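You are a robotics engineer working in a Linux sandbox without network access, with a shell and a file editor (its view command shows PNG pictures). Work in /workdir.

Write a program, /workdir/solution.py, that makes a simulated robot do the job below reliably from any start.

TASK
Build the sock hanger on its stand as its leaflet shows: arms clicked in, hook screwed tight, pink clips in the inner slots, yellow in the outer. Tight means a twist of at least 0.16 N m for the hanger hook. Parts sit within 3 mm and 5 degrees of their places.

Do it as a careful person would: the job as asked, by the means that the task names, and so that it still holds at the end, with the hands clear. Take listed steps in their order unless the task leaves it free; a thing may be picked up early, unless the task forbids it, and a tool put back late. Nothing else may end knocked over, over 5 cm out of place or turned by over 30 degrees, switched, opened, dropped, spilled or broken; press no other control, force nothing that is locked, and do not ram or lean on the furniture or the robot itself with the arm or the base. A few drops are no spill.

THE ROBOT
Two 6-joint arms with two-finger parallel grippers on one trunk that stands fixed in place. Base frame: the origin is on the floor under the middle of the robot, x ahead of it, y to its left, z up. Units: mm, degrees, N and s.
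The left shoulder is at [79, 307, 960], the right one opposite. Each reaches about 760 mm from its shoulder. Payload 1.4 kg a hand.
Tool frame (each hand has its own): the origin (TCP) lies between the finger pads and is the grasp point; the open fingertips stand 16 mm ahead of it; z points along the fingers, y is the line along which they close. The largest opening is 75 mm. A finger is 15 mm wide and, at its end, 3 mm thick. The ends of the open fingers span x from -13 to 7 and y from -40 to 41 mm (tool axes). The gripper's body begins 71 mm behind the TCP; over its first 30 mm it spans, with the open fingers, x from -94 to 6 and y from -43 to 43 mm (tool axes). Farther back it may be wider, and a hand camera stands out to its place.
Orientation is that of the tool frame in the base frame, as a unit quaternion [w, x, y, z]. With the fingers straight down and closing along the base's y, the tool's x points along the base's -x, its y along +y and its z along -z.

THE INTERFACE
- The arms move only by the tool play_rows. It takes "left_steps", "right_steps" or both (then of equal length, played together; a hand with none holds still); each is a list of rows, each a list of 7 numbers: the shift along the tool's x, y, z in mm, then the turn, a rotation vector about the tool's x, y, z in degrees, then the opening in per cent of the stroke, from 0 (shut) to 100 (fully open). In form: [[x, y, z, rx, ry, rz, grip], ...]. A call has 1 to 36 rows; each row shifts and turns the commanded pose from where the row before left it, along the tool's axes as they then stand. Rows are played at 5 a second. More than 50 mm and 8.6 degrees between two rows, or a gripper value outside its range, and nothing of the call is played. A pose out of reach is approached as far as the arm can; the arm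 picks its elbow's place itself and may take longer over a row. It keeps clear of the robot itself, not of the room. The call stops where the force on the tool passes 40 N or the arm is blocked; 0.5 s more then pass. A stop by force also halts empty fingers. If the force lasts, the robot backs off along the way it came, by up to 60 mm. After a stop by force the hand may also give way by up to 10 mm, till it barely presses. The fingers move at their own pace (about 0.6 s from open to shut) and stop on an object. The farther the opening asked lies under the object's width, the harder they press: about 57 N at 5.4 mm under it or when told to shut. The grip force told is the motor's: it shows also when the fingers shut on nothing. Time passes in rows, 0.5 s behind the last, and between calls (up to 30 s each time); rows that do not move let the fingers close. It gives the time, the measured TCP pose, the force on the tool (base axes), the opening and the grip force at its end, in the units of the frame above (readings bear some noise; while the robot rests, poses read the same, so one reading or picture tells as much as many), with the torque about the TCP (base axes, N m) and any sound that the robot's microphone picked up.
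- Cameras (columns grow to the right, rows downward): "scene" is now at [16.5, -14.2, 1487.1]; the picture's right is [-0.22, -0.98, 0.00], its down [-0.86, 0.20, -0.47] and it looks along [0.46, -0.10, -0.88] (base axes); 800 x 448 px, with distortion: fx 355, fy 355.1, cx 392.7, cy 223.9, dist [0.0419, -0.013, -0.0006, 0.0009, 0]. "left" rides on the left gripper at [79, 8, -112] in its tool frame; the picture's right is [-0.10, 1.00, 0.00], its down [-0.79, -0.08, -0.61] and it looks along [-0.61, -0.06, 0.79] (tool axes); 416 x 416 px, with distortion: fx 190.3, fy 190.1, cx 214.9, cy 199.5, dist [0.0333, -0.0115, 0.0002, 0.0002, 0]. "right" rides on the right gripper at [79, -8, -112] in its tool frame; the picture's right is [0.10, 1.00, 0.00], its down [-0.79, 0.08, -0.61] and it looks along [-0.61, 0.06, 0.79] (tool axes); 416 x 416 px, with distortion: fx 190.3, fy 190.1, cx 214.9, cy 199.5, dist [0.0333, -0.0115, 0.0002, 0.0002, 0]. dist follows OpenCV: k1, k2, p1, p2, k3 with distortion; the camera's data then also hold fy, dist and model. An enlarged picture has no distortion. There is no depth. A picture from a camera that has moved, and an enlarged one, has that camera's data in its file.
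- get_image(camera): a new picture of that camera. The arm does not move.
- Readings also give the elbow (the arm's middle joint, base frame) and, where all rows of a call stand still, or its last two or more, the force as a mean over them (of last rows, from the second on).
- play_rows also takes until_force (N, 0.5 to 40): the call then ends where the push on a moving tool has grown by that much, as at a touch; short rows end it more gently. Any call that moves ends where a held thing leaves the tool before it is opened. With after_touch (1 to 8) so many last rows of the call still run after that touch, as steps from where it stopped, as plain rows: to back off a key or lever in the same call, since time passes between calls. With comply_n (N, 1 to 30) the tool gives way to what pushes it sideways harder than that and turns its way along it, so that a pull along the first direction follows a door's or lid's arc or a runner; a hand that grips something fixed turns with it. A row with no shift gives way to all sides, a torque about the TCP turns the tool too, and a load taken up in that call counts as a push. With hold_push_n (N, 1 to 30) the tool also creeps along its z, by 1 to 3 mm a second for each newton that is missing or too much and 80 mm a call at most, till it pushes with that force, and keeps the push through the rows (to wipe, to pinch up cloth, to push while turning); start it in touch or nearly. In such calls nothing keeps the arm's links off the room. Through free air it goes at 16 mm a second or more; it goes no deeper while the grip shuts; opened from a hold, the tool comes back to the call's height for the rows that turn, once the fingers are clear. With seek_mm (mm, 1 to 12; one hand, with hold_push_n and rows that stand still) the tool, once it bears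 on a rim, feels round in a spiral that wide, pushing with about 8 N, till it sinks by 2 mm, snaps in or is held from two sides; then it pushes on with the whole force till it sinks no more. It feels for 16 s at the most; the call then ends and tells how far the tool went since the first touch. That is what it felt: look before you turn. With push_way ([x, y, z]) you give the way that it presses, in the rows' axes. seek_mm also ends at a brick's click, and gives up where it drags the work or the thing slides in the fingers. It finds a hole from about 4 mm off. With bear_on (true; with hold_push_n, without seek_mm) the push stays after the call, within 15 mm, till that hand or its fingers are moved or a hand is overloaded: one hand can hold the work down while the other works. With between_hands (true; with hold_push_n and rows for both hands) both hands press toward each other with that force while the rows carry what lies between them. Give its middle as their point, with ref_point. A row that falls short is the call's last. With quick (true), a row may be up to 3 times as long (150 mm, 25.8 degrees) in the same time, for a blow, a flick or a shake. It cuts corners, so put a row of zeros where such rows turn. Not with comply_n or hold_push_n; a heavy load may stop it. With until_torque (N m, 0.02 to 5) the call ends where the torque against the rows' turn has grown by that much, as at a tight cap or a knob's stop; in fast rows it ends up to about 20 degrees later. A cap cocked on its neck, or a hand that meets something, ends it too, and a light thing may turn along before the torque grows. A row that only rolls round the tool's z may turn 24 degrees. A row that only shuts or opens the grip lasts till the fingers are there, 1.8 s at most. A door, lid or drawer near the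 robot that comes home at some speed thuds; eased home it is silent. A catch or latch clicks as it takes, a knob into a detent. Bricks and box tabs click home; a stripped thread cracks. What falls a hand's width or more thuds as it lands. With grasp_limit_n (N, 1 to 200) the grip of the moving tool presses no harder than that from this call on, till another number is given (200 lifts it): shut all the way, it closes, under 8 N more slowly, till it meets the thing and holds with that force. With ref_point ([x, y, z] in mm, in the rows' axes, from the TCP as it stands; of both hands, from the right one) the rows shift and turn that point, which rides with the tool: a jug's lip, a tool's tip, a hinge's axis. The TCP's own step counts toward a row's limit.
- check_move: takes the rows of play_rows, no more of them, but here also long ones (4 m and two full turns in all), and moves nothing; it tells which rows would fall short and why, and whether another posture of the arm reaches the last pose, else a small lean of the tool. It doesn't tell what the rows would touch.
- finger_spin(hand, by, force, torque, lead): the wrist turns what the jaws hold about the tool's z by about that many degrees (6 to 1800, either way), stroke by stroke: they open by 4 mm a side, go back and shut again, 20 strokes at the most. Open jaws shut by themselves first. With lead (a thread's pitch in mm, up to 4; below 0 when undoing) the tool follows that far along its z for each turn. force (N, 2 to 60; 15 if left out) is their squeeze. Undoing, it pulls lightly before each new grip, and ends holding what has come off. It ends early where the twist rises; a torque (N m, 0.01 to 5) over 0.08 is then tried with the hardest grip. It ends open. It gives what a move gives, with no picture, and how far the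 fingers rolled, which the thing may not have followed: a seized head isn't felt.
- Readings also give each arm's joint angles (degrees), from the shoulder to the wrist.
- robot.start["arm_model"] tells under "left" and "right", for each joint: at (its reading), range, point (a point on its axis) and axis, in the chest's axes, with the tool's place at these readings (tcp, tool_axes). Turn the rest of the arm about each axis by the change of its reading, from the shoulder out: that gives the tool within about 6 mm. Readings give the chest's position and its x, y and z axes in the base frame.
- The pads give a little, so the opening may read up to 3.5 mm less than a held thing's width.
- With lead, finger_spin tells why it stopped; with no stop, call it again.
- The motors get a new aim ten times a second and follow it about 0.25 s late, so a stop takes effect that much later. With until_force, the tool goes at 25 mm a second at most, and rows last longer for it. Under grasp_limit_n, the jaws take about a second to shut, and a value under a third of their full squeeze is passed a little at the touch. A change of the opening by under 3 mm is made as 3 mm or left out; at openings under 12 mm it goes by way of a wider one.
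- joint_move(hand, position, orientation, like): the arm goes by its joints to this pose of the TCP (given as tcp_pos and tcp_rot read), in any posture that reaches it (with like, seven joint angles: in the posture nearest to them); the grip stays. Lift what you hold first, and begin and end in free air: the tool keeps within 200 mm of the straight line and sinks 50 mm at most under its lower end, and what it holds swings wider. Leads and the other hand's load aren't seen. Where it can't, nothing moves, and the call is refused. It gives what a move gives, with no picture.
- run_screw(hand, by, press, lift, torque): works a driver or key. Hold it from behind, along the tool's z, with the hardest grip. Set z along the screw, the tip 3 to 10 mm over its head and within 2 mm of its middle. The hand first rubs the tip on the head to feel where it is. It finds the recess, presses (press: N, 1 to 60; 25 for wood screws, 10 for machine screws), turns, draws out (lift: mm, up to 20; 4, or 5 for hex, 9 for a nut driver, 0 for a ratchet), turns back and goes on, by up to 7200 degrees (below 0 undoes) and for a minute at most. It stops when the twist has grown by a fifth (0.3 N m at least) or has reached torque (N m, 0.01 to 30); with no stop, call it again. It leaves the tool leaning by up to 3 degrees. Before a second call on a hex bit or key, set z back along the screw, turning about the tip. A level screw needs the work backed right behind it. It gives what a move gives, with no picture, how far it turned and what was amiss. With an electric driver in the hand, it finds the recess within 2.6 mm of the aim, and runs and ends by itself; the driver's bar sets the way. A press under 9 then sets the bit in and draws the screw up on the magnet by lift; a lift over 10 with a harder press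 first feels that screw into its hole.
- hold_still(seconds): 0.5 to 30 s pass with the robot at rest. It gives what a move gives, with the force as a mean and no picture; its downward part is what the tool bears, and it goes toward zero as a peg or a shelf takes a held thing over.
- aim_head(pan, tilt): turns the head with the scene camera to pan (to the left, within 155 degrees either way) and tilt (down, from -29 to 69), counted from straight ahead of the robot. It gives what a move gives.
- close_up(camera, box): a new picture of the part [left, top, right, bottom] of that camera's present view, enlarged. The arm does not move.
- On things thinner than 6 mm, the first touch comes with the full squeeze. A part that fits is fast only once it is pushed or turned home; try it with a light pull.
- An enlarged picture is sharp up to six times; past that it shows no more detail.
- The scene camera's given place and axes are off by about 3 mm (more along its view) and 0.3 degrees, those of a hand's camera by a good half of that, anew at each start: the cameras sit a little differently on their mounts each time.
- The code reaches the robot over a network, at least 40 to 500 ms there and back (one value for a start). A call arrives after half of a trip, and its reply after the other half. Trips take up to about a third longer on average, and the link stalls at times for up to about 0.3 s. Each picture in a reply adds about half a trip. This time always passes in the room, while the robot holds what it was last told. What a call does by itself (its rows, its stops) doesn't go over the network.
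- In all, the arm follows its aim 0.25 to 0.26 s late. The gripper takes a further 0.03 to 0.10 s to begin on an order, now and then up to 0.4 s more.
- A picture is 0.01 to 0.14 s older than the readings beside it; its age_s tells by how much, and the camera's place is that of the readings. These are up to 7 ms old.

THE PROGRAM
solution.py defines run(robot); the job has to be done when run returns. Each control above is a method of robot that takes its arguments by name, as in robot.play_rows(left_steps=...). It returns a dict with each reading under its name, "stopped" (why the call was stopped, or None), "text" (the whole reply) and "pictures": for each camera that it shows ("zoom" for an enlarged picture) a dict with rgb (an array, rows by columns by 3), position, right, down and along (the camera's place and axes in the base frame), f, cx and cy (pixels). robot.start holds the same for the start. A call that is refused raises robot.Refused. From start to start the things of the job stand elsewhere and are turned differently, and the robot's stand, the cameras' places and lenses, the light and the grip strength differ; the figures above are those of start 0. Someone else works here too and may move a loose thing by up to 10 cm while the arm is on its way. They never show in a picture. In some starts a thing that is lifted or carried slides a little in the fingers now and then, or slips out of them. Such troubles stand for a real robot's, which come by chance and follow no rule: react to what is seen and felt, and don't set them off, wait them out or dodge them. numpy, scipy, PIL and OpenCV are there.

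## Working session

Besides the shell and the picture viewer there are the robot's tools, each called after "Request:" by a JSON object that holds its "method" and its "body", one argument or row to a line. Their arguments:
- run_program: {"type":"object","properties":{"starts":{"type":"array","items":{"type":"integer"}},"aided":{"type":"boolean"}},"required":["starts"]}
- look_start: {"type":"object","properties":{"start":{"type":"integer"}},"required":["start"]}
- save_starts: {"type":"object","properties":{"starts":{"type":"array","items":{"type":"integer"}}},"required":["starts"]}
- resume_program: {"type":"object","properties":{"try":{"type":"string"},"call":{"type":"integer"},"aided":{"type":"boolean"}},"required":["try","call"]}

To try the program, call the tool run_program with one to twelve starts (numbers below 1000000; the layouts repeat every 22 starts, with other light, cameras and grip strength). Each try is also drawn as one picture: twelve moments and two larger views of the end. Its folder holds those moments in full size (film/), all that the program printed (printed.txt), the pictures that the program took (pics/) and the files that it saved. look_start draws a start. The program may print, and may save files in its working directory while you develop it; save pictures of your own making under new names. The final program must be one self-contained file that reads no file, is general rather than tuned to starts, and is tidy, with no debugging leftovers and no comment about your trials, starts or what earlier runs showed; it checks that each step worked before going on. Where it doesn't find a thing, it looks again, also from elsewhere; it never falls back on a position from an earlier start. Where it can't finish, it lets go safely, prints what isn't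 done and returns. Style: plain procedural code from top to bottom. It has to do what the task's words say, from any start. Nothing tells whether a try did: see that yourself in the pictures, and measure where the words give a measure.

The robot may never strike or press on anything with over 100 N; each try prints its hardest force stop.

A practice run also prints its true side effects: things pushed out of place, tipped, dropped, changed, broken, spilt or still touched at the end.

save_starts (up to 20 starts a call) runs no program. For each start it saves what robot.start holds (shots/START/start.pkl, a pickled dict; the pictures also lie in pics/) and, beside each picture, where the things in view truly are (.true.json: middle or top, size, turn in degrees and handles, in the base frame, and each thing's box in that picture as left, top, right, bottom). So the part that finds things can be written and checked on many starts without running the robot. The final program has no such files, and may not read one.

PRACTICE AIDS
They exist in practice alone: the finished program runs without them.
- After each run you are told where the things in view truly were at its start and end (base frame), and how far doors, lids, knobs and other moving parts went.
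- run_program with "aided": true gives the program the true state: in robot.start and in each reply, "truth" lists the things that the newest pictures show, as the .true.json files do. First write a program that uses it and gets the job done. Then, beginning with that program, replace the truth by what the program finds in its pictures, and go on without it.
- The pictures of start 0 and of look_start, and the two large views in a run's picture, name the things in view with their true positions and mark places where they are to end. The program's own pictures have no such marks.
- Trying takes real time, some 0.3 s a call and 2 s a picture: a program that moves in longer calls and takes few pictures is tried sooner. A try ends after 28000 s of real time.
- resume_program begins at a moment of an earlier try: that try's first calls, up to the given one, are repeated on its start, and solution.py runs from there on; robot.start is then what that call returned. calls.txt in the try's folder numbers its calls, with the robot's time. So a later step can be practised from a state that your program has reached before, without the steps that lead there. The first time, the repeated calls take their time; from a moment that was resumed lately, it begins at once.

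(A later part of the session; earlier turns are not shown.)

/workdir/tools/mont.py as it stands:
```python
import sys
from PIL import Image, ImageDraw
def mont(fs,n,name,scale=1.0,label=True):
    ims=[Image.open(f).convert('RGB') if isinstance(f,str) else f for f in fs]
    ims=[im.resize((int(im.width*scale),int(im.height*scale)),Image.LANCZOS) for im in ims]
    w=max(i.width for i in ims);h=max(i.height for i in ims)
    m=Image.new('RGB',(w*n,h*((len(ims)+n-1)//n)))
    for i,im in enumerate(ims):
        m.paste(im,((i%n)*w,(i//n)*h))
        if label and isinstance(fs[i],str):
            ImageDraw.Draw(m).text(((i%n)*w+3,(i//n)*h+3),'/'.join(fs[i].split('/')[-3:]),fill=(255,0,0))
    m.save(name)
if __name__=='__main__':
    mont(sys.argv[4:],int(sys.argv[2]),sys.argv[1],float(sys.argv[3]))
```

```bash
cd /workdir; cat src/10_geom* src/20_shape*
```

```text
import functools
import heapq
import itertools

import cv2
import numpy as np
from scipy.optimize import least_squares
from scipy.spatial import ConvexHull
from scipy.spatial.transform import Rotation

HANDS = ("left", "right")
SIDE = {"left": 1, "right": -1}
UP = np.array([0.0, 0.0, 1.0])
EYE = np.eye(4)


# ---------------------------------------------------------------- frames

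def rot(vector):
    return cv2.Rodrigues(np.radians(np.asarray(vector, float)))[0]


def rotvec(frame):
    return np.degrees(Rotation.from_matrix(frame[:3, :3]).as_rotvec())


def pose(place=(0, 0, 0), turn=(0, 0, 0)):
    """A 4 x 4 frame from a place and a rotation vector (degrees) or matrix."""
    frame = np.eye(4)
    frame[:3, 3] = place
    frame[:3, :3] = turn if np.ndim(turn) == 2 else rot(turn)
    return frame


def spin(angle, place=(0, 0, 0)):
    return pose(place, (0, 0, angle))


def inv(frame):
    return pose(-frame[:3, :3].T @ frame[:3, 3], frame[:3, :3].T)


def apply(frame, points):
    return np.asarray(points, float) @ frame[:3, :3].T + frame[:3, 3]


def nudged(frame, step):
    return frame @ pose(step[:3], step[3:6])


def between(first, second):
    """The step (shift and turn, in the first frame's axes) from one frame to the other."""
    step = inv(first) @ second
    return np.r_[step[:3, 3], rotvec(step)]


def raised(frame, height):
    return pose((0, 0, height)) @ frame


def backed(tool, distance):
    """A tool's pose drawn up by a distance, in the plane between its fingers."""
    return pose(unit(UP - tool[:3, 1] * tool[2, 1]) * distance) @ tool


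def swung(frame, axis, angle):
    """A frame turned clockwise about the upright through a point."""
    return spin(-angle, axis) @ pose(-axis) @ frame


def size(vector):
    return float(np.linalg.norm(vector))


def unit(vector):
    return np.asarray(vector, float) / size(vector)


def bearing(vector):
    return float(np.degrees(np.arctan2(vector[1], vector[0])))


def turn_onto(way, goal):
    """The least turn that takes one direction onto another."""
    axis = np.cross(way, goal)
    return unit(axis if size(axis) > 1e-6 else (1, 0, 0)) * np.degrees(np.arctan2(size(axis), np.dot(way, goal)))


def lean(frame):
    return float(np.degrees(np.arccos(np.clip(frame[2, 2], -1, 1))))


def wrap(angle, period=360):
    return (angle + period / 2) % period - period / 2


def tool_pose(place, heading, tilt):
    """Fingers down, leaning by tilt toward the heading; the camera trails behind them."""
    return pose(place, rot((0, 0, heading)) @ rot((0, -tilt, 0)) @ np.diag([-1.0, 1, -1]))


# ---------------------------------------------------------------- the robot's arms

JOINT_LOW = np.array([-148, -88, 28, -88, 2, -118.0])
JOINT_HIGH = np.array([173, 118, 175, 88, 178, 118.0])
FLANGE = pose((-44, 0, -166.3), np.diag([-1.0, 1, -1]))


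def shoulder(hand):
    return np.array([60, 300 * SIDE[hand], 960.0])


def links(hand, q):
    """The frames of the six joints and of the tool."""
    s = SIDE[hand]
    frames = [spin(-s * q[0], shoulder(hand))]
    for place, turn in (((20, 0, 0), (0, q[1], 0)), ((0, 0, 264), (0, q[2] - 90, 0)),
                        ((245, 0, 60), (0, q[3] - 90, 0)), ((0, 0, -74), (s * (q[4] - 90), 0, 0)),
                        ((0, 0, 0), (0, 0, s * q[5]))):
        frames.append(frames[-1] @ pose(place, turn))
    return frames + [frames[-1] @ FLANGE]


def joints_for(hand, tool, longest=None):
    """The joint angles for one pose or many. Out of reach, the elbow's angle falls below its limit;
    with longest, the wrist is drawn in to that distance from the shoulder instead."""
    s = SIDE[hand]
    wrist = tool @ inv(FLANGE)
    x, y, z = np.moveaxis(wrist[..., :3, 3] - shoulder(hand), -1, 0)
    swing = np.arctan2(y, x)
    ahead = wrist[..., 0, :3] * np.cos(swing)[..., None] + wrist[..., 1, :3] * np.sin(swing)[..., None]
    aside = wrist[..., 1, :3] * np.cos(swing)[..., None] - wrist[..., 0, :3] * np.sin(swing)[..., None]
    pitch = np.arctan2(ahead[..., 2], wrist[..., 2, 2])
    out, up = np.hypot(x, y) - 20 + 74 * np.sin(pitch), z + 74 * np.cos(pitch)
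    upper, fore = 264, np.hypot(245, 60)
    span = np.clip(np.hypot(out, up), 30, longest or upper + fore - 1e-6)
    short = 0 if longest else np.maximum(0, np.hypot(out, up) - span) / 50
    q2 = np.arctan2(out, up) - np.arccos((upper ** 2 + span ** 2 - fore ** 2) / (2 * upper * span))
    q3 = np.arccos((span ** 2 - upper ** 2 - fore ** 2) / (2 * upper * fore)) + np.arctan2(60, 245)
    return np.degrees(np.stack([-s * swing, q2, q3 - short, pitch - q2 - q3 + np.pi,
                                np.pi / 2 - s * np.arcsin(np.clip(aside[..., 2], -1, 1)),
                                s * np.arctan2(aside[..., 0], aside[..., 1])], -1))


def sag(hand, q):
    """How far the arm's own weight bends its joints."""
    frames = links(hand, q)
    masses = [(1.2, apply(frames[1], (0, 0, 140))), (1.0, apply(frames[2], (130, 0, 50))),
              (0.4, apply(frames[3], (0, 0, -50))), (0.8, apply(frames[5], (0, 0, -60)))]
    bends = np.zeros(6)
    for j, axis, softness in ((1, 1, 0.04), (2, 1, 0.06), (3, 1, 0.53), (4, 0, 1.5 * SIDE[hand])):
        arm = sum(mass * (place - frames[j][:3, 3]) for mass, place in masses[j - 1:]) * 0.00981
        bends[j] = softness * (arm[0] * frames[j][1, axis] - arm[1] * frames[j][0, axis])
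    return bends


def read_pose(reply, hand):
    w, x, y, z = reply[hand + "_tcp_rot"]
    return pose(reply[hand + "_tcp_pos"], Rotation.from_quat([x, y, z, w]).as_matrix())


# ---------------------------------------------------------------- cameras

def camera_pose(picture):
    u, _, v = np.linalg.svd(np.array([picture["right"], picture["down"], picture["along"]], float).T)
    return pose(picture["position"], u @ v)


def pixels(picture, points):
    """Where points, given in the camera's frame, show in the picture."""
    points = np.atleast_2d(points)
    x, y = points[:, 0] / points[:, 2], points[:, 1] / points[:, 2]
    if "dist" in picture:
        k1, k2, p1, p2, k3 = picture["dist"]
        r = np.minimum(x * x + y * y, 2.5)
        g = 1 + k1 * r + k2 * r * r + k3 * r ** 3
        x, y = x * g + 2 * p1 * x * y + p2 * (r + 2 * x * x), y * g + p1 * (r + 2 * y * y) + 2 * p2 * x * y
    return np.c_[picture["f"] * x + picture["cx"], picture.get("fy", picture["f"]) * y + picture["cy"]]


def rays(picture, spots):
    """Directions, in the camera's frame, through spots of the picture."""
    lens = np.array([[picture["f"], 0, picture["cx"]], [0, picture.get("fy", picture["f"]), picture["cy"]], [0, 0, 1.0]])
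    flat = cv2.undistortPoints(np.array(spots, float).reshape(-1, 1, 2), lens, np.array(picture.get("dist", [0] * 5), float))
    return np.c_[flat[:, 0], np.ones(len(flat))]


def on_level(picture, spots, height):
    """The places at a height that show at spots of a picture; "eye" is its camera's frame."""
    eye = picture["eye"]
    ways = rays(picture, spots) @ eye[:3, :3].T
    return eye[:3, 3] + ways * ((height - eye[2, 3]) / np.minimum(ways[:, 2:], -0.01))


def spots_of(picture, places):
    """The pixels of a picture, or of its border, at which places of the base frame show."""
    points = apply(inv(picture["eye"]), places).clip((-np.inf, -np.inf, 1), None)
    return np.round(pixels(picture, points)).clip(0, np.array(picture["rgb"].shape[1::-1]) - 1).astype(int)


def shades_at(picture, spots):
    return picture["rgb"][spots[:, 1], spots[:, 0]] + 1.0

# ---------------------------------------------------------------- shapes
# A shape is (edges, solids). A row of edges holds a point, the edge's direction, the normals
# of its two faces and whether these belong to one curved face. A solid is a set of half spaces.

def solid(points):
    return np.unique(ConvexHull(np.asarray(points, float)).equations.round(5), axis=0)


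def column(outline, bottom, top):
    return [(x, y, z) for x, y in outline for z in (bottom, top)]


def circle(radius, count=48):
    angle = np.arange(count) * 2 * np.pi / count
    return np.c_[radius * np.cos(angle), radius * np.sin(angle)]


def oblong(x0, x1, y0, y1):
    return [(x0, y0), (x1, y0), (x1, y1), (x0, y1)]


def edge(start, end, first, second, curved=False):
    start, end = np.array(start, float), np.array(end, float)
    count = max(1, round(size(end - start) / 1.2))
    return [[*(start + (end - start) * (i + 0.5) / count), *unit(end - start), *first, *second, curved]
            for i in range(count)]


def prism(outline, bottom, top, lid=True, foot=True, sides=True):
    corners = np.array(outline, float)
    runs = np.roll(corners, -1, 0) - corners
    normals = [unit((run[1], -run[0], 0)) for run in runs]
    rows = []
    for i, (a, b) in enumerate(zip(corners, corners + runs)):
        if lid:
            rows += edge((*a, top), (*b, top), UP, normals[i])
        if foot:
            rows += edge((*a, bottom), (*b, bottom), -UP, normals[i])
        if sides:
            rows += edge((*a, bottom), (*a, top), normals[i - 1], normals[i], normals[i - 1] @ normals[i] > 0.85)
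    return np.array(rows)


def slab(outline, bottom, top, **which):
    return prism(outline, bottom, top, **which), [solid(column(outline, bottom, top))]


def drum(radius, bottom, top, count=48, **which):
    return prism(circle(radius, count), bottom, top, **which), [solid(column(circle(radius, 16), bottom, top))]


def placed(shape, frame):
    edges = shape[0].copy()
    edges[:, :3] = apply(frame, edges[:, :3])
    for k in (3, 6, 9):
        edges[:, k:k + 3] = edges[:, k:k + 3] @ frame[:3, :3].T
    back = inv(frame)
    return edges, [s @ back for s in shape[1]]


def joined(*shapes):
    return np.vstack([s[0] for s in shapes]), [part for s in shapes for part in s[1]]


def hub_shape():
    """Origin: the middle of the hub's top face; the pockets lie at multiples of 60 degrees."""
    mouth = prism(oblong(14.8, 33.3, -6.35, 6.35), -1, 0, foot=False, sides=False)
    mouth[:, 9:12] = UP
    return joined(drum(38, -17.7, 0, 96), drum(12, 0, 9.7, foot=False), drum(3, 9.7, 20.5, 24, foot=False, lid=False),
                  *[placed((mouth, []), spin(60 * k)) for k in range(6)])


def stand_shape():
    return joined(drum(42, -89.3, -81.4, 96), drum(32.5, -26.6, -17.7, 64, lid=False),
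                  drum(12, -81.4, -26.6, lid=False, foot=False))


def arm_shape():
    """Origin: on the hub's axis, level with the bar's underside; x runs outward."""
    def slot(x):
        return [(x - 11, -6), (x - 11, -12), (x - 5.5, -12), (x - 2.55, -7), (x - 2.55, 2.55), (x + 2.55, 2.55),
                (x + 2.55, -7), (x + 5.5, -12), (x + 11, -12)]
    outline = ([(15, -6)] + slot(76) + [(87, -6)] + slot(125)
               + [(136, 9), (114, 9), (114, 6), (87, 6), (87, 9), (65, 9), (65, 6), (15, 6)])
    peg, point = oblong(15, 33, -6, 6), oblong(16.5, 31.5, -4.5, 4.5)
    edges = np.vstack([prism(outline, 0, 9), prism(peg, -8.7, 0, lid=False, foot=False),
                       prism(point, -10.3, 0, lid=False, sides=False)])
    solids = [solid(column(oblong(15, 73.4, -6, 6), 0, 9)), solid(column(oblong(78.6, 122.4, -6, 6), 0, 9)),
              solid(column(peg, -8.7, 0) + column(point, -10.3, 0))]
    for x in (76, 125):
        solids.append(solid(column(oblong(x - 11, x + 11, 2.55, 9), 0, 9)))
        solids += [solid(column([(x + s * 11, -12), (x + s * 5.5, -12), (x + s * 2.55, -7), (x + s * 2.55, 9),
                                 (x + s * 11, 9)], 0, 9)) for s in (1, -1)]
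    return edges, solids


def bevel(radius, bottom, top):
    """The upper rim of a chamfer."""
    rim = prism(circle(radius, 32), bottom, top, foot=False, sides=False)
    rim[:, 9:12] = (rim[:, 9:12] + UP) / np.sqrt(2)
    return rim, [solid(column(circle(radius, 16), bottom, top))]


def hook_shape():
    """Origin: the middle of the collar's underside; the open side of the loop faces x."""
    bore = prism(circle(5.5, 32), 0, 1, lid=False, sides=False)
    bore[:, 9:12] = -UP
    parts = [drum(18.95, 0, 12.5), bevel(15.45, 12.5, 15.9), (bore, [])]
    for a, b in zip(WIRE, WIRE[1:]):
        way = unit(b - a)
        parts.append(placed(drum(4, 0, size(b - a), 16, lid=False, foot=False),
                            pose(a, np.c_[np.cross((0, 1, 0), way), (0, 1, 0), way])))
    return joined(*parts)


def clip_shape():
    """Origin: the middle of the head's underside; x runs along the crossbar."""
    outline = [(1.7, -47.4), (0.3, -53), (0.3, -74), (3.85, -74), (6.2, -62.5), (5.75, -49.4), (8.85, -23.4), (6.1, -23.4)]
    edges = prism(outline, -4.85, 4.85)
    solids = [solid(column(part, -4.85, 4.85)) for part in ([outline[0]] + outline[5:], outline[:6])]
    leg = placed((edges[(edges[:, 0] > 1.69) | (edges[:, 1] < -73.9)], solids), pose(turn=(90, 0, 0)))
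    return joined(drum(6.5, 0, 10.7, 32), bevel(5, 10.7, 12.25), drum(1.8, -19.6, 0, 16, lid=False, foot=False),
                  slab(oblong(-8.6, 8.6, -2.5, 2.5), -23.9, -19.6), leg, placed(leg, spin(180)))


def block_shape():
    """Origin: the middle of the underside; the holes stand in two rows along y."""
    mouth = prism(oblong(-8.65, 8.65, -5.8, 5.8), 29, 30, foot=False, sides=False)
    mouth[:, 9:12] = UP
    return joined(slab(oblong(-40, 40, -130, 130), 0, 30), *[placed((mouth, []), pose((*hole[:2, 3], 0))) for hole in HOLES])


def depth_in(points, solids):
    """How far each point is outside of the solids; inside it is below zero."""
    return np.min([(points @ planes[:, :3].T + planes[:, 3]).max(1) for planes in solids], axis=0)


def cloud(shape, gap):
    """Points spread through a shape's bulk."""
    corners = shape[0][:, :3]
    grid = np.stack(np.meshgrid(*[np.linspace(a + 0.2, b - 0.2, int((b - a) / gap) + 2)
                                  for a, b in zip(corners.min(0), corners.max(0))]), -1).reshape(-1, 3)
    return grid[depth_in(grid, shape[1]) < 0]


def hand_parts(opening):
    """The corners of the two fingers, the gripper's body, its motor and its camera, in the tool's frame."""
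    outline = [(5.5, 16, 2.8), (-6, 16, 2.8), (6, -11, 8), (-30, -11, 8), (8, -62, 26), (-90, -62, 26), (-75, -45, 18)]
    fingers = [[(x, s * (opening / 2 + y), z) for x, z, thick in outline for y in (0, thick)] for s in (1, -1)]
    return fingers + [column(oblong(-94, 8, -45, 45), -100, -62), column(circle(36, 12) - (44, 0), -200, -100),
                      apply(pose((79, 0, -112), (0, -37.7, 0)), column(oblong(-15, 15, -23, 23), -28, 2)),
                      column(oblong(-8, 79, -12, 12), -140, -130)]


def skin(corners, gap):
    """Points spread over the faces of a convex body."""
    corners, points = np.array(corners, float), []
    for a, b, c in corners[ConvexHull(corners).simplices]:
        n = int(2 * max(size(b - a), size(c - a), size(c - b)) / gap) + 1
        points += [a + (b - a) * i / n + (c - a) * j / n for i in range(n + 1) for j in range(n + 1 - i)]
    points = np.array(points)
    return np.vstack([corners, points[np.unique(np.round(points / gap), axis=0, return_index=True)[1]]])


def fingertip_shape(opening):
    """The fingertips' outline as the hand's own camera sees it."""
    line = np.array([(-17.2, 0.06, 3.2), (-5.9, 0.12, 16), (5.1, 0.12, 15.65), (5.1, 2.8, 15.45), (5.1, 7.5, -10.8)])
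    lines = [(line + (0, opening / 2, 0)) * (1, s, 1) for s in (1, -1)]
    return np.array([row for line in lines for a, b in zip(line, line[1:]) for row in edge(a, b, UP, -UP)]), []


WIRE = np.array([(0, 0, 16), (0, 0, 26), (-1.9, 0, 31)]
                + [(18 * np.cos(a), 0, 54 + 18 * np.sin(a)) for a in np.radians(np.linspace(223, -3, 11))])
HOLES = [pose((x, y, 80.5)) for x in (-22, 22) for y in range(-110, 111, 44)]
LEAFLET_FACE = pose(turn=(60, 0, 0))
LEAFLET = placed(slab(oblong(-210, 210, 0, 297), -1, 0, foot=False, sides=False), LEAFLET_FACE)
LEAFLET_POINTS = apply(LEAFLET_FACE, np.stack(np.meshgrid(np.arange(-216, 217, 4), np.arange(0, 305, 4), [0]), -1).reshape(-1, 3))
HUB, STAND, ARM, HOOK, CLIP, BLOCK = hub_shape(), stand_shape(), arm_shape(), hook_shape(), clip_shape(), block_shape()
```

```bash
cd /workdir; cat tools/resume.sh tools/one.sh tools/build.sh tools/final.sh; cat exp/common.py exp/tl.py; ls runs | tail -20; cat tools/fits.py; cat tools/sub.py
```

```text
#!/bin/bash
# resume.sh RUN CALL [exp]
cd /workdir; printf "def main(robot):\n    load(robot,'/workdir/runs/$1/at%04d.pkl');build();finish()\n" $2 > /tmp/resume.py; tools/build.sh exp/common.py /tmp/resume.py $3
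#!/bin/bash
# one.sh RUN CALL [exp]: resume for one step of the leaflet
cd /workdir; printf "STATE='/workdir/runs/$1/at%04d.pkl'\n" $2 > /tmp/resume.py; tools/build.sh exp/common.py exp/one.py /tmp/resume.py "${@:3}"
#!/bin/bash
# build.sh [experiment.py]
cd /workdir; cat src/*.py "$@" > solution.py; python3 -m py_compile solution.py && wc -l solution.py
#!/bin/bash
cd /workdir; cat src/*.py | grep -v '#dbg$' > solution.py; python3 -m py_compile solution.py && wc -l solution.py; python3 -m pyflakes solution.py 2>/dev/null
import pickle,os,time,traceback
np.set_printoptions(precision=2,suppress=True,linewidth=170)
_log=open('log.txt','w');_print=print
def print(*a):
    _print(*a,file=_log);_log.flush()
def trace(t):
    if not isinstance(t,Trouble):print(traceback.format_exc());_print('EXC',repr(t)[:80])
def extra(r):
    return [l for l in r['text'].split('\n') if l and not l.startswith(('left_','right_','clock','chest','head','left joints','right joints','stops so far'))]
def show(h,tag='',T=None):
    r=now['reply'];W=where(h)
    print(tag,h[0],'t',r['clock'],W[:3,3],'' if T is None else np.r_[W[:3,3]-T[:3,3],rotvec(W@inv(T))],'F',force(h),'op',opening(h),r['stopped'] or '',extra(r) or '')
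_travel=travel
def travel(hand,target):
    _travel(hand,target);m=size((where(hand)-target)[:3,3])
    if m>5:print('   arrival',round(m,1))
def save(name):
    pickle.dump({k:v for k,v in now.items() if k!='robot'},open(name+'.pkl','wb'))
def load(robot,name):
    now['views']=1;now.update(pickle.load(open(name,'rb')));now.update(robot=Counted(robot),reply=robot.start);_calls[0]=int(name[-8:-4])
def snap(cam,P,r,tag=''):
    C=eye_of(cam);pts=apply(inv(C),np.array(P,float)+np.vstack([np.eye(3),-np.eye(3)])*r)
    return close_up(cam,pts,2)
def draw(p,m,X,cover=(),scale=2,im=None,col=(255,0,0)):
    if im is None:im=cv2.resize(p['rgb'],None,fx=scale,fy=scale,interpolation=cv2.INTER_CUBIC)
    for u in in_sight(p,m,X,cover)[1]:
        cv2.circle(im,tuple(int(v) for v in((u+.5)*scale-.5)*16),12,col,-1,cv2.LINE_AA,4)
    return im
_sight=sight;_n=[0];_calls=[0]
class Counted:
    def __init__(s,r):s.r=r;s.start=r.start;s.Refused=r.Refused
    def __getattr__(s,k):
        f=getattr(s.r,k)
        def g(**a):
            _calls[0]+=1;return f(**a)
        return g
def sight(camera,shape,guesses,reach,give,cover=(),focus=None):
    import sys
    f=_sight(camera,shape,guesses,reach,give,cover,focus);_n[0]+=1
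    if 'picture' in f:
        im=draw(f['picture'],shape,f['view'],f['cover'],1.5);cv2.putText(im,f"{_n[0]} {f['share']:.2f} {f['count']}",(5,30),0,1,(0,255,0),2)
        cv2.imwrite(f'fit{_n[0]:03d}.jpg',im[:,:,::-1],[1,80])
    print('   fit',_n[0],sys._getframe(1).f_code.co_name,camera[0],round(f['share'],2),f['count'],between(guesses[0],f['frame']))
    return f
_play=play
def play(hand,steps,**o):
    import sys
    d=_play(hand,steps,**o);r=now['reply']
    if r['stopped'] or extra(r) or 'hold_push_n' in o or abs(force(hand)).max()>16:show(hand,'   play#%d %s %s'%(_calls[0],sys._getframe(2+('_play2' in globals())).f_code.co_name,o.get('hold_push_n','')))
    return d
_choose=choose
def choose(*a):
    save('at%04d'%_calls[0]);print('--- call',_calls[0],'real',round(time.time()-_t0))
    return _choose(*a)
_settle=settle
def settle(hand,target,*a):
    c=_calls[0];_settle(hand,target,*a);m=between(where(hand),target)
    if size(m[:3])>1.2:print('   settle',_calls[0]-c,m,round(reserve(hand,target)))
_survey=survey
def survey():
    _survey();print('survey',[(t['kind'],t['frame'][:3,3].round().tolist(),round(lean(t['frame']))) for t in now['things'] if t['site']=='table'],sum(t['site']=='hole' for t in now['things']),'built',len(now['built']),'twist',round(now['twist'],1))
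_panorama=panorama
def panorama(camera):
    p=_panorama(camera);now['pano']={k:v for k,v in p.items() if k!='rgb'};cv2.imwrite('pano%04d.jpg'%_calls[0],p['rgb'][:,:,::-1],[1,95]);save('sv%04d'%_calls[0]);return p
_run=run;_t0=time.time()
def run(robot):
    try:
        (main if 'main' in globals() else lambda r:_run(Counted(r)))(robot)
    except Exception:
        t=traceback.format_exc();print(t);_print(t[-130:])
    _print([l.replace('Setback: the','')[:44].strip() for l in open('log.txt') if l.startswith(('Setback','Not done','The sock'))]);_print('calls',_calls[0],'real',round(time.time()-_t0),'built',len(now.get('built',())))
_hung={}
_getattr=Counted.__getattr__
def _note(truth,what):
    if now.get('hub') is None:return
    c=now['hub'][:3,3];arms=[t for t in truth if t['name']=='hanger arm' and abs(t['centre'][2]-810)<3]
    for t in truth:
        if 'clip' in t['name'] and 783<t['centre'][2]<800:
            d=np.array(t['centre'][:2])-c[:2];r=size(d)
            if not 66<r<135:continue
            b=bearing(d);k=int(round((b-bearing(now['hub'][:3,0]))/60))%6
            own=[a for a in arms if abs(wrap(a['yaw']-b))<28]
            if not own:continue
            ref=own[0]['yaw'];p=apply(inv(spin(ref,own[0]['centre'])),t['centre'])+(75.5,-1.5,0)
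            v=np.array([wrap(t['yaw']-ref,180),t['tilt'],p[0]-(76 if r<100 else 125),p[1],t['centre'][2]-788])
            if v[4]>1 and abs(v[0])<5:continue
            key=(t['name'][0],k);old=_hung.get(key)
            if old is None or abs(v-old)[0]>2.1 or abs(v-old)[1]>2 or abs(v-old)[2:].max()>1.8:
                _hung[key]=v;print('   TRUE',key,'#%d'%_calls[0],what,len(arms),v.round(1))
def _ga(s,k):
    g=_getattr(s,k)
    def h(**a):
        r=g(**a)
        if r.get('truth') and k in('close_up','get_image'):_note(r['truth'],a.get('camera'))
        return r
    return h
Counted.__getattr__=_ga
042_start38
042_start39
042_start41
042_start42
042_start43
043_start39
044_start39
045_start39
046_start44
046_start45
046_start46
046_start47
046_start48
046_start49
046_start50
046_start51
046_start52
046_start53
046_start54
046_start55
import sys;sys.path.insert(0,'/workdir/tools')
from mont import mont
from PIL import Image
d=sys.argv[1];ims=[]
for a in sys.argv[2:]:
    r,n=a.split(':') if ':' in a else (d,a)
    ims.append(Image.open(f'/workdir/runs/{r}/fit{int(n):03d}.jpg').resize((480,480)))
mont(ims,min(3,len(ims)),'/tmp/a.png',1)
def sub(p,a,b):
    p='/workdir/src/'+[f for f in __import__('os').listdir('/workdir/src') if f.startswith(p)][0] if p[0].isdigit() else p
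    s=open(p).read();assert s.count(a)==1,(p,s.count(a),a);open(p,'w').write(s.replace(a,b))
def cut(p,a,b,new):
    import os
    p='/workdir/src/'+[f for f in os.listdir('/workdir/src') if f.startswith(p)][0]
    s=open(p).read();i=s.index(a);j=s.index(b,i) if b else len(s);open(p,'w').write(s[:i]+new+s[j:])
```

```bash
cd /workdir; grep -n "TRUE\|seat \|short\|Setback\|->" runs/046_start48/log.txt | tail -60 | cut -c1-200
```

```text
357:seat [-0.1   0.32  0.17 -1.35  0.68  0.14] 0.3 0.79 5.7
359:1047.1 pink hole [ 507. -229.  800.] right -> slot ('pink', 5)   66 35 [0.0, 0.0, 0.0, 0.0, 0.1]
372:short 1.5 8.2
374:short 0.9 8.3
377:seat [-0.85 -0.04  0.82 -1.45 -0.31 -0.03] 0.0 0.9 6.0
379:1100.2 pink hole [ 374. -188.  799.] right -> slot ('pink', 3)   41 30 [0.0, 0.0, 0.0, 0.0]
391:short -1.1 5.4
392:   TRUE ('p', 3) #688 right 6 [ 1.   0.  -1.   1.3  0. ]
395:seat [-0.4   0.95  0.89 -0.34 -1.09  0.91] -0.9 0.9 5.2
397:1149.5 pink hole [ 419. -231.  800.] right -> slot ('pink', 4)   80 25 [0.0, 0.0, 0.0]
409:short -0.1 6.2
410:   TRUE ('p', 4) #722 right 6 [ 0.   0.  -0.2  1.5  0. ]
413:seat [-0.55  0.92  0.99  0.7  -0.28  0.53] -0.9 0.81 5.8
415:1191.8 pink hole [ 286. -191.  799.] left -> slot ('pink', 2)   -9 25 [0.0, 0.0]
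429:short 0.8 6.6
430:   TRUE ('p', 2) #755 left 6 [ 1.   0.  -0.9  1.6  0. ]
433:seat [ 1.55 -0.39  0.1   0.77  1.77 -0.47] -0.4 0.69 3.7
435:1240.2 pink hole [ 331. -234.  800.] left -> slot ('pink', 1)   -86 40 [0.1]
444:   TRUE ('p', 1) #775 left 6 [  0.    1.   -6.2 -26.2   0. ]
449:short 13.2 8.7
451:short 12.4 11.2
453:short 12.6 13.6
455:   TRUE ('p', 2) #791 left 6 [ 0.   0.  -1.  -0.6  0. ]
456:   TRUE ('p', 4) #791 left 6 [-1.   0.  -0.5 -0.5  0. ]
460:seat [-1.62  4.27 -0.45  6.94 -1.43 -0.16] 4.3 0.22 2.1
461:Setback: a clip is not seen in its slot
488:1309.2 pink table [495. 200. 747.] left -> slot ('pink', 1)   91 25 [5.7]
500:   TRUE ('p', 1) #841 left 6 [ 41.    3.   -0.9 -26.5   6. ]
504:   TRUE ('p', 1) #845 left 6 [ 41.    5.    0.3 -14.5   5. ]
507:   TRUE ('p', 1) #853 left 6 [40.   4.   0.8  1.4  6. ]
508:   TRUE ('p', 3) #853 left 6 [ 0.   0.  -0.5 -1.5  0. ]
510:short 1.3 6.2
512:short 1.0 6.6
514:short 1.0 7.2
515:   TRUE ('p', 1) #861 left 6 [40.   0.   0.6 -0.6  0. ]
518:seat [-0.25 -0.35  0.06 -0.1   0.04 -0.  ] -0.4 0.88 5.3
539:1396.5 yellow hole [ 418. -187.  799.] left -> slot ('yellow', 0)   -64 55 [1.4, 0.0, 0.0, 0.0, 0.0, 0.1]
553:short 0.1 6.1
554:   TRUE ('y', 0) #915 left 6 [-1.   0.   0.3  0.7  0. ]
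557:seat [-0.12  0.07  0.22  2.39 -0.57 -0.17] -0.1 0.78 5.7
559:1459.1 yellow hole [ 463. -230.  800.] right -> slot ('yellow', 5)   36 40 [0.0, 0.0, 0.0, 0.0, 0.1]
574:short 0.9 7.2
575:   TRUE ('y', 5) #955 right 6 [-2.   0.   0.6 -0.2  0. ]
578:seat [-1.27 -1.22  0.12  2.08 -1.05 -1.44] -1.2 0.86 5.8
580:1517.1 yellow hole [ 330. -190.  799.] left -> slot ('yellow', 1)   -64 30 [0.0, 0.0, 0.0, 0.0]
592:   TRUE ('y', 1) #985 left 6 [  0.    0.   -0.6 -16.8   1. ]
595:short -2.0 5.7
596:   TRUE ('y', 1) #996 left 6 [ 0.   0.  -0.3  0.9  0. ]
599:seat [-1.02  0.3   0.13  0.74 -0.87 -0.2 ] -0.3 0.8 3.3
601:1575.8 yellow hole [ 375. -232.  800.] right -> slot ('yellow', 4)   -41 25 [0.0, 0.0, 0.0]
614:short -0.2 5.9
615:   TRUE ('y', 4) #1028 right 6 [-1.   0.  -0.   0.3  0. ]
618:seat [-0.98 -0.95  0.13  1.47 -1.29 -1.01] -0.9 0.87 6.2
620:1623.6 yellow hole [ 287. -235.  799.] right -> slot ('yellow', 2)   2 25 [0.0, 0.0]
632:short -1.5 5.5
633:   TRUE ('y', 2) #1059 right 6 [ 1.   0.  -1.1  1.2  0. ]
636:seat [-1.29  0.41  0.18  1.08 -2.23  0.38] -0.4 0.84 5.1
638:1664.5 yellow hole [ 506. -185.  800.] right -> slot ('yellow', 3)   25 25 [0.0]
651:short 0.3 6.2
654:seat [ 0.33 -0.32  0.83 -0.08  0.59  1.39] -0.3 0.87 4.9
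```

```bash
cd /workdir; sed -n 435,520p runs/046_start48/log.txt | cut -c1-190
```

```text
1240.2 pink hole [ 331. -234.  800.] left -> slot ('pink', 1)   -86 40 [0.1]
   way 7 [864, 911, 910, 911, 892] 1.0
   fit 218 find l 0.77 133 [13.36 -1.76  1.06 -0.79 10.19  0.12]
   fit 219 find l 0.69 113 [12.19  2.72  0.51  0.68  9.41 -0.06]
   fit 220 in_hand l 0.64 236 [-2.12  0.5  -1.26 -0.31  1.19  0.03]
   fit 221 in_hand l 0.78 233 [-5.76  0.31 -0.69 -0.29 31.53  0.14]
   way 144 [860, 940, 936, 976, 1013, 979, 918] 8.0
   fit 222 in_hand l 0.76 266 [-0.45  0.18  0.39 -0.13 -0.31  0.03]
   fit 223 see_slot l 0.87 358 [-2.49  0.96  0.01 -0.25  0.23  0.28]
   TRUE ('p', 1) #775 left 6 [  0.    1.   -6.2 -26.2   0. ]
   fit 224 in_hand l 0.8 268 [ 0.98 -0.09 -0.52 -0.1   0.27 -0.01]
   fit 225 see_slot l 0.82 411 [-1.47 -0.47  0.17 -0.78  0.14 -0.41]
   fit 226 see_slot l 0.8 335 [-2.67  0.17  1.01 -0.53  0.19  0.01]
   fit 227 see_slot l 0.83 290 [-3.18  1.34  0.85 -0.41  0.19  2.67]
short 13.2 8.7
   fit 228 see_slot l 0.85 273 [-2.97  2.31  0.65 -0.12  0.16  1.44]
short 12.4 11.2
   fit 229 see_slot l 0.84 273 [-3.17  3.3   0.84 -0.04  0.2   0.45]
short 12.6 13.6
   play#789 release  l t 1283.7 [473.08  54.45 834.89]  F [ 0.5  0.1 -0.2] op 26.5  ['heard: thud']
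   TRUE ('p', 2) #791 left 6 [ 0.   0.  -1.  -0.6  0. ]
   TRUE ('p', 4) #791 left 6 [-1.   0.  -0.5 -0.5  0. ]
   fit 230 see_slot l 0.36 335 [-2.87 -3.76  0.74 -0.28  0.44 -2.23]
   fit 231 see_slot l 0.79 355 [-2.48 -0.22  0.29 -0.38  0.18 -4.4 ]
   fit 232 into_slot l 0.22 107 [-1.62  4.27 -0.45  6.94 -1.43 -0.16]
seat [-1.62  4.27 -0.45  6.94 -1.43 -0.16] 4.3 0.22 2.1
Setback: a clip is not seen in its slot
   way 6 [888, 909, 910, 910, 909, 948] 0.0
   check ('pink', 1) 0.11 245 [-3.84  1.63  1.6   0.03 -0.04 -0.05]
   check ('arm', 5) 0.85 438 [0.51 0.52 0.68 0.37 0.27 0.01]
   check ('arm', 3) 0.89 488 [-0.46  0.07 -0.    0.59  0.13 -0.25]
   check ('arm', 1) 0.98 387 [ 0.3  -0.17  0.07 -0.72 -0.02  0.55]
   check ('arm', 0) 0.88 434 [ 0.36 -0.02  0.03 -0.22 -0.03  0.18]
   check ('arm', 4) 0.89 461 [-0.21  0.03  0.42  0.71 -0.27  0.34]
   check ('arm', 2) 0.86 473 [-0.21 -0.43 -0.02 -0.39  0.4   0.23]
   check ('hook', 0) 0.85 374 [-0.13 -0.28  0.45 -0.06 -0.52  1.58]
   check ('pink', 0) 0.86 235 [-1.12  0.26  0.48  0.03 -0.75  2.07]
   check ('pink', 5) 0.71 182 [0.72 0.11 0.28 0.27 0.19 2.17]
   check ('pink', 3) 0.91 263 [-0.94 -0.72  0.14 -0.09 -0.52  0.3 ]
   check ('pink', 4) 0.92 236 [-0.5   0.61  0.26 -0.55 -0.07 -0.31]
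   check ('pink', 2) 0.81 234 [ 0.63  0.34  0.29 -0.52  0.27 -0.3 ]
   leaflet 0.97 821 [-0.97 -5.8   1.83  0.    0.    2.01]
   lying scene block [467 190] 0.44 0.89 [ 397. -211.  719.] [-0.01 -0.01  1.  ]
   lying scene pink [282 173] 0.39 0.53 [505. 203. 726.] [-0.    1.   -0.02]
   lying scene pink [309 163] 0.39 0.53 [505. 203. 726.] [-0.    1.   -0.02]
   placed ('pink', 1) 0.21 154 0.0 [  7.56   0.12   0.32  -9.4   17.84 118.51]
   way 8 [1007, 928, 918, 925, 924, 918, 888] 1.0
   lying left pink [134  44] 0.49 0.37 [495. 216. 786.] [-0.35  0.33  0.87]
   lying left pink [154  81] 0.46 0.84 [495. 200. 747.] [-0.78 -0.58  0.23]
survey [('pink', [495.0, 200.0, 747.0], 77)] 6 built 12 twist 0.9
leaflet 26.3 [0. 0. 0.]
block 6.0 [0. 0. 0.]
--- call 817 real 1517
1309.2 pink table [495. 200. 747.] left -> slot ('pink', 1)   91 25 [5.7]
   way 17 [867, 902, 899, 898, 898, 899, 902, 864, 784] 2.0
   fit 233 find l 0.83 115 [ 1.79  2.17 -1.57  0.28  0.09 -0.37]
   fit 234 find l 0.78 101 [ 1.33 -0.45  0.61 -0.07 -0.16  0.17]
   settle 3 [ 4.08 -7.12 -1.87  1.18  1.16 -0.81] 33
   fit 235 in_hand l 0.3 69 [ 3.42 -0.44 -0.59  0.52  2.49  0.  ]
   fit 236 in_hand l 0.73 90 [  8.19  -0.06   3.75   1.07 -23.49   0.18]
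   way 198 [788, 796, 809, 826, 893, 893, 895, 922, 927, 931, 934, 934, 953, 928] 8.0
   arrival 7.1
   fit 237 in_hand l 0.33 85 [ 0.87 -0.16 -0.07 -0.13  2.63 -0.  ]
   fit 238 in_hand l 0.58 92 [  3.02   0.2    3.3    1.2  -26.61   0.52]
   fit 239 see_slot l 0.89 161 [ 0.97  0.41  0.24 -0.13 -0.36  0.42]
   TRUE ('p', 1) #841 left 6 [ 41.    3.   -0.9 -26.5   6. ]
   fit 240 in_hand l 0.32 95 [ 0.96  0.01  0.35  0.86  1.98 -0.  ]
   fit 241 in_hand l 0.64 91 [  3.15   0.43   3.03   1.55 -26.94   1.07]
   fit 242 see_slot l 0.86 132 [ 0.19  0.51 -0.15 -0.02 -0.07 -0.06]
   TRUE ('p', 1) #845 left 6 [ 41.    5.    0.3 -14.5   5. ]
   fit 243 see_slot l 0.9 104 [ 0.97 -0.27  0.24 -0.08 -0.15 -0.2 ]
   settle 5 [1.14 0.5  0.24 0.05 0.02 0.02] 10
   TRUE ('p', 1) #853 left 6 [40.   4.   0.8  1.4  6. ]
   TRUE ('p', 3) #853 left 6 [ 0.   0.  -0.5 -1.5  0. ]
   fit 244 see_slot l 0.97 124 [ 0.27  0.14  0.27 -0.03 -0.3   0.47]
short 1.3 6.2
   fit 245 see_slot l 0.98 95 [-0.3   0.78  0.19  0.01 -0.16 -0.01]
short 1.0 6.6
   fit 246 see_slot l 0.97 93 [-0.16  0.8   0.06  0.   -0.13  0.05]
short 1.0 7.2
   TRUE ('p', 1) #861 left 6 [40.   0.   0.6 -0.6  0. ]
   fit 247 see_slot l 0.95 240 [ 1.69 -1.34  0.59 -0.11 -0.16  0.44]
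   fit 248 into_slot l 0.88 64 [-0.25 -0.35  0.06 -0.1   0.04 -0.  ]
seat [-0.25 -0.35  0.06 -0.1   0.04 -0.  ] -0.4 0.88 5.3
   way 6 [886, 911, 915, 917, 916, 915, 913, 910, 908, 907, 946] 0.0
   check ('arm', 5) 0.81 430 [ 0.49  0.34  0.11  0.46 -0.11  0.08]
```

```bash
cd /workdir; python3 tools/fits.py 046_start48 220 221 224 226 227 236 238 241 248
```

```text
(no output)
```

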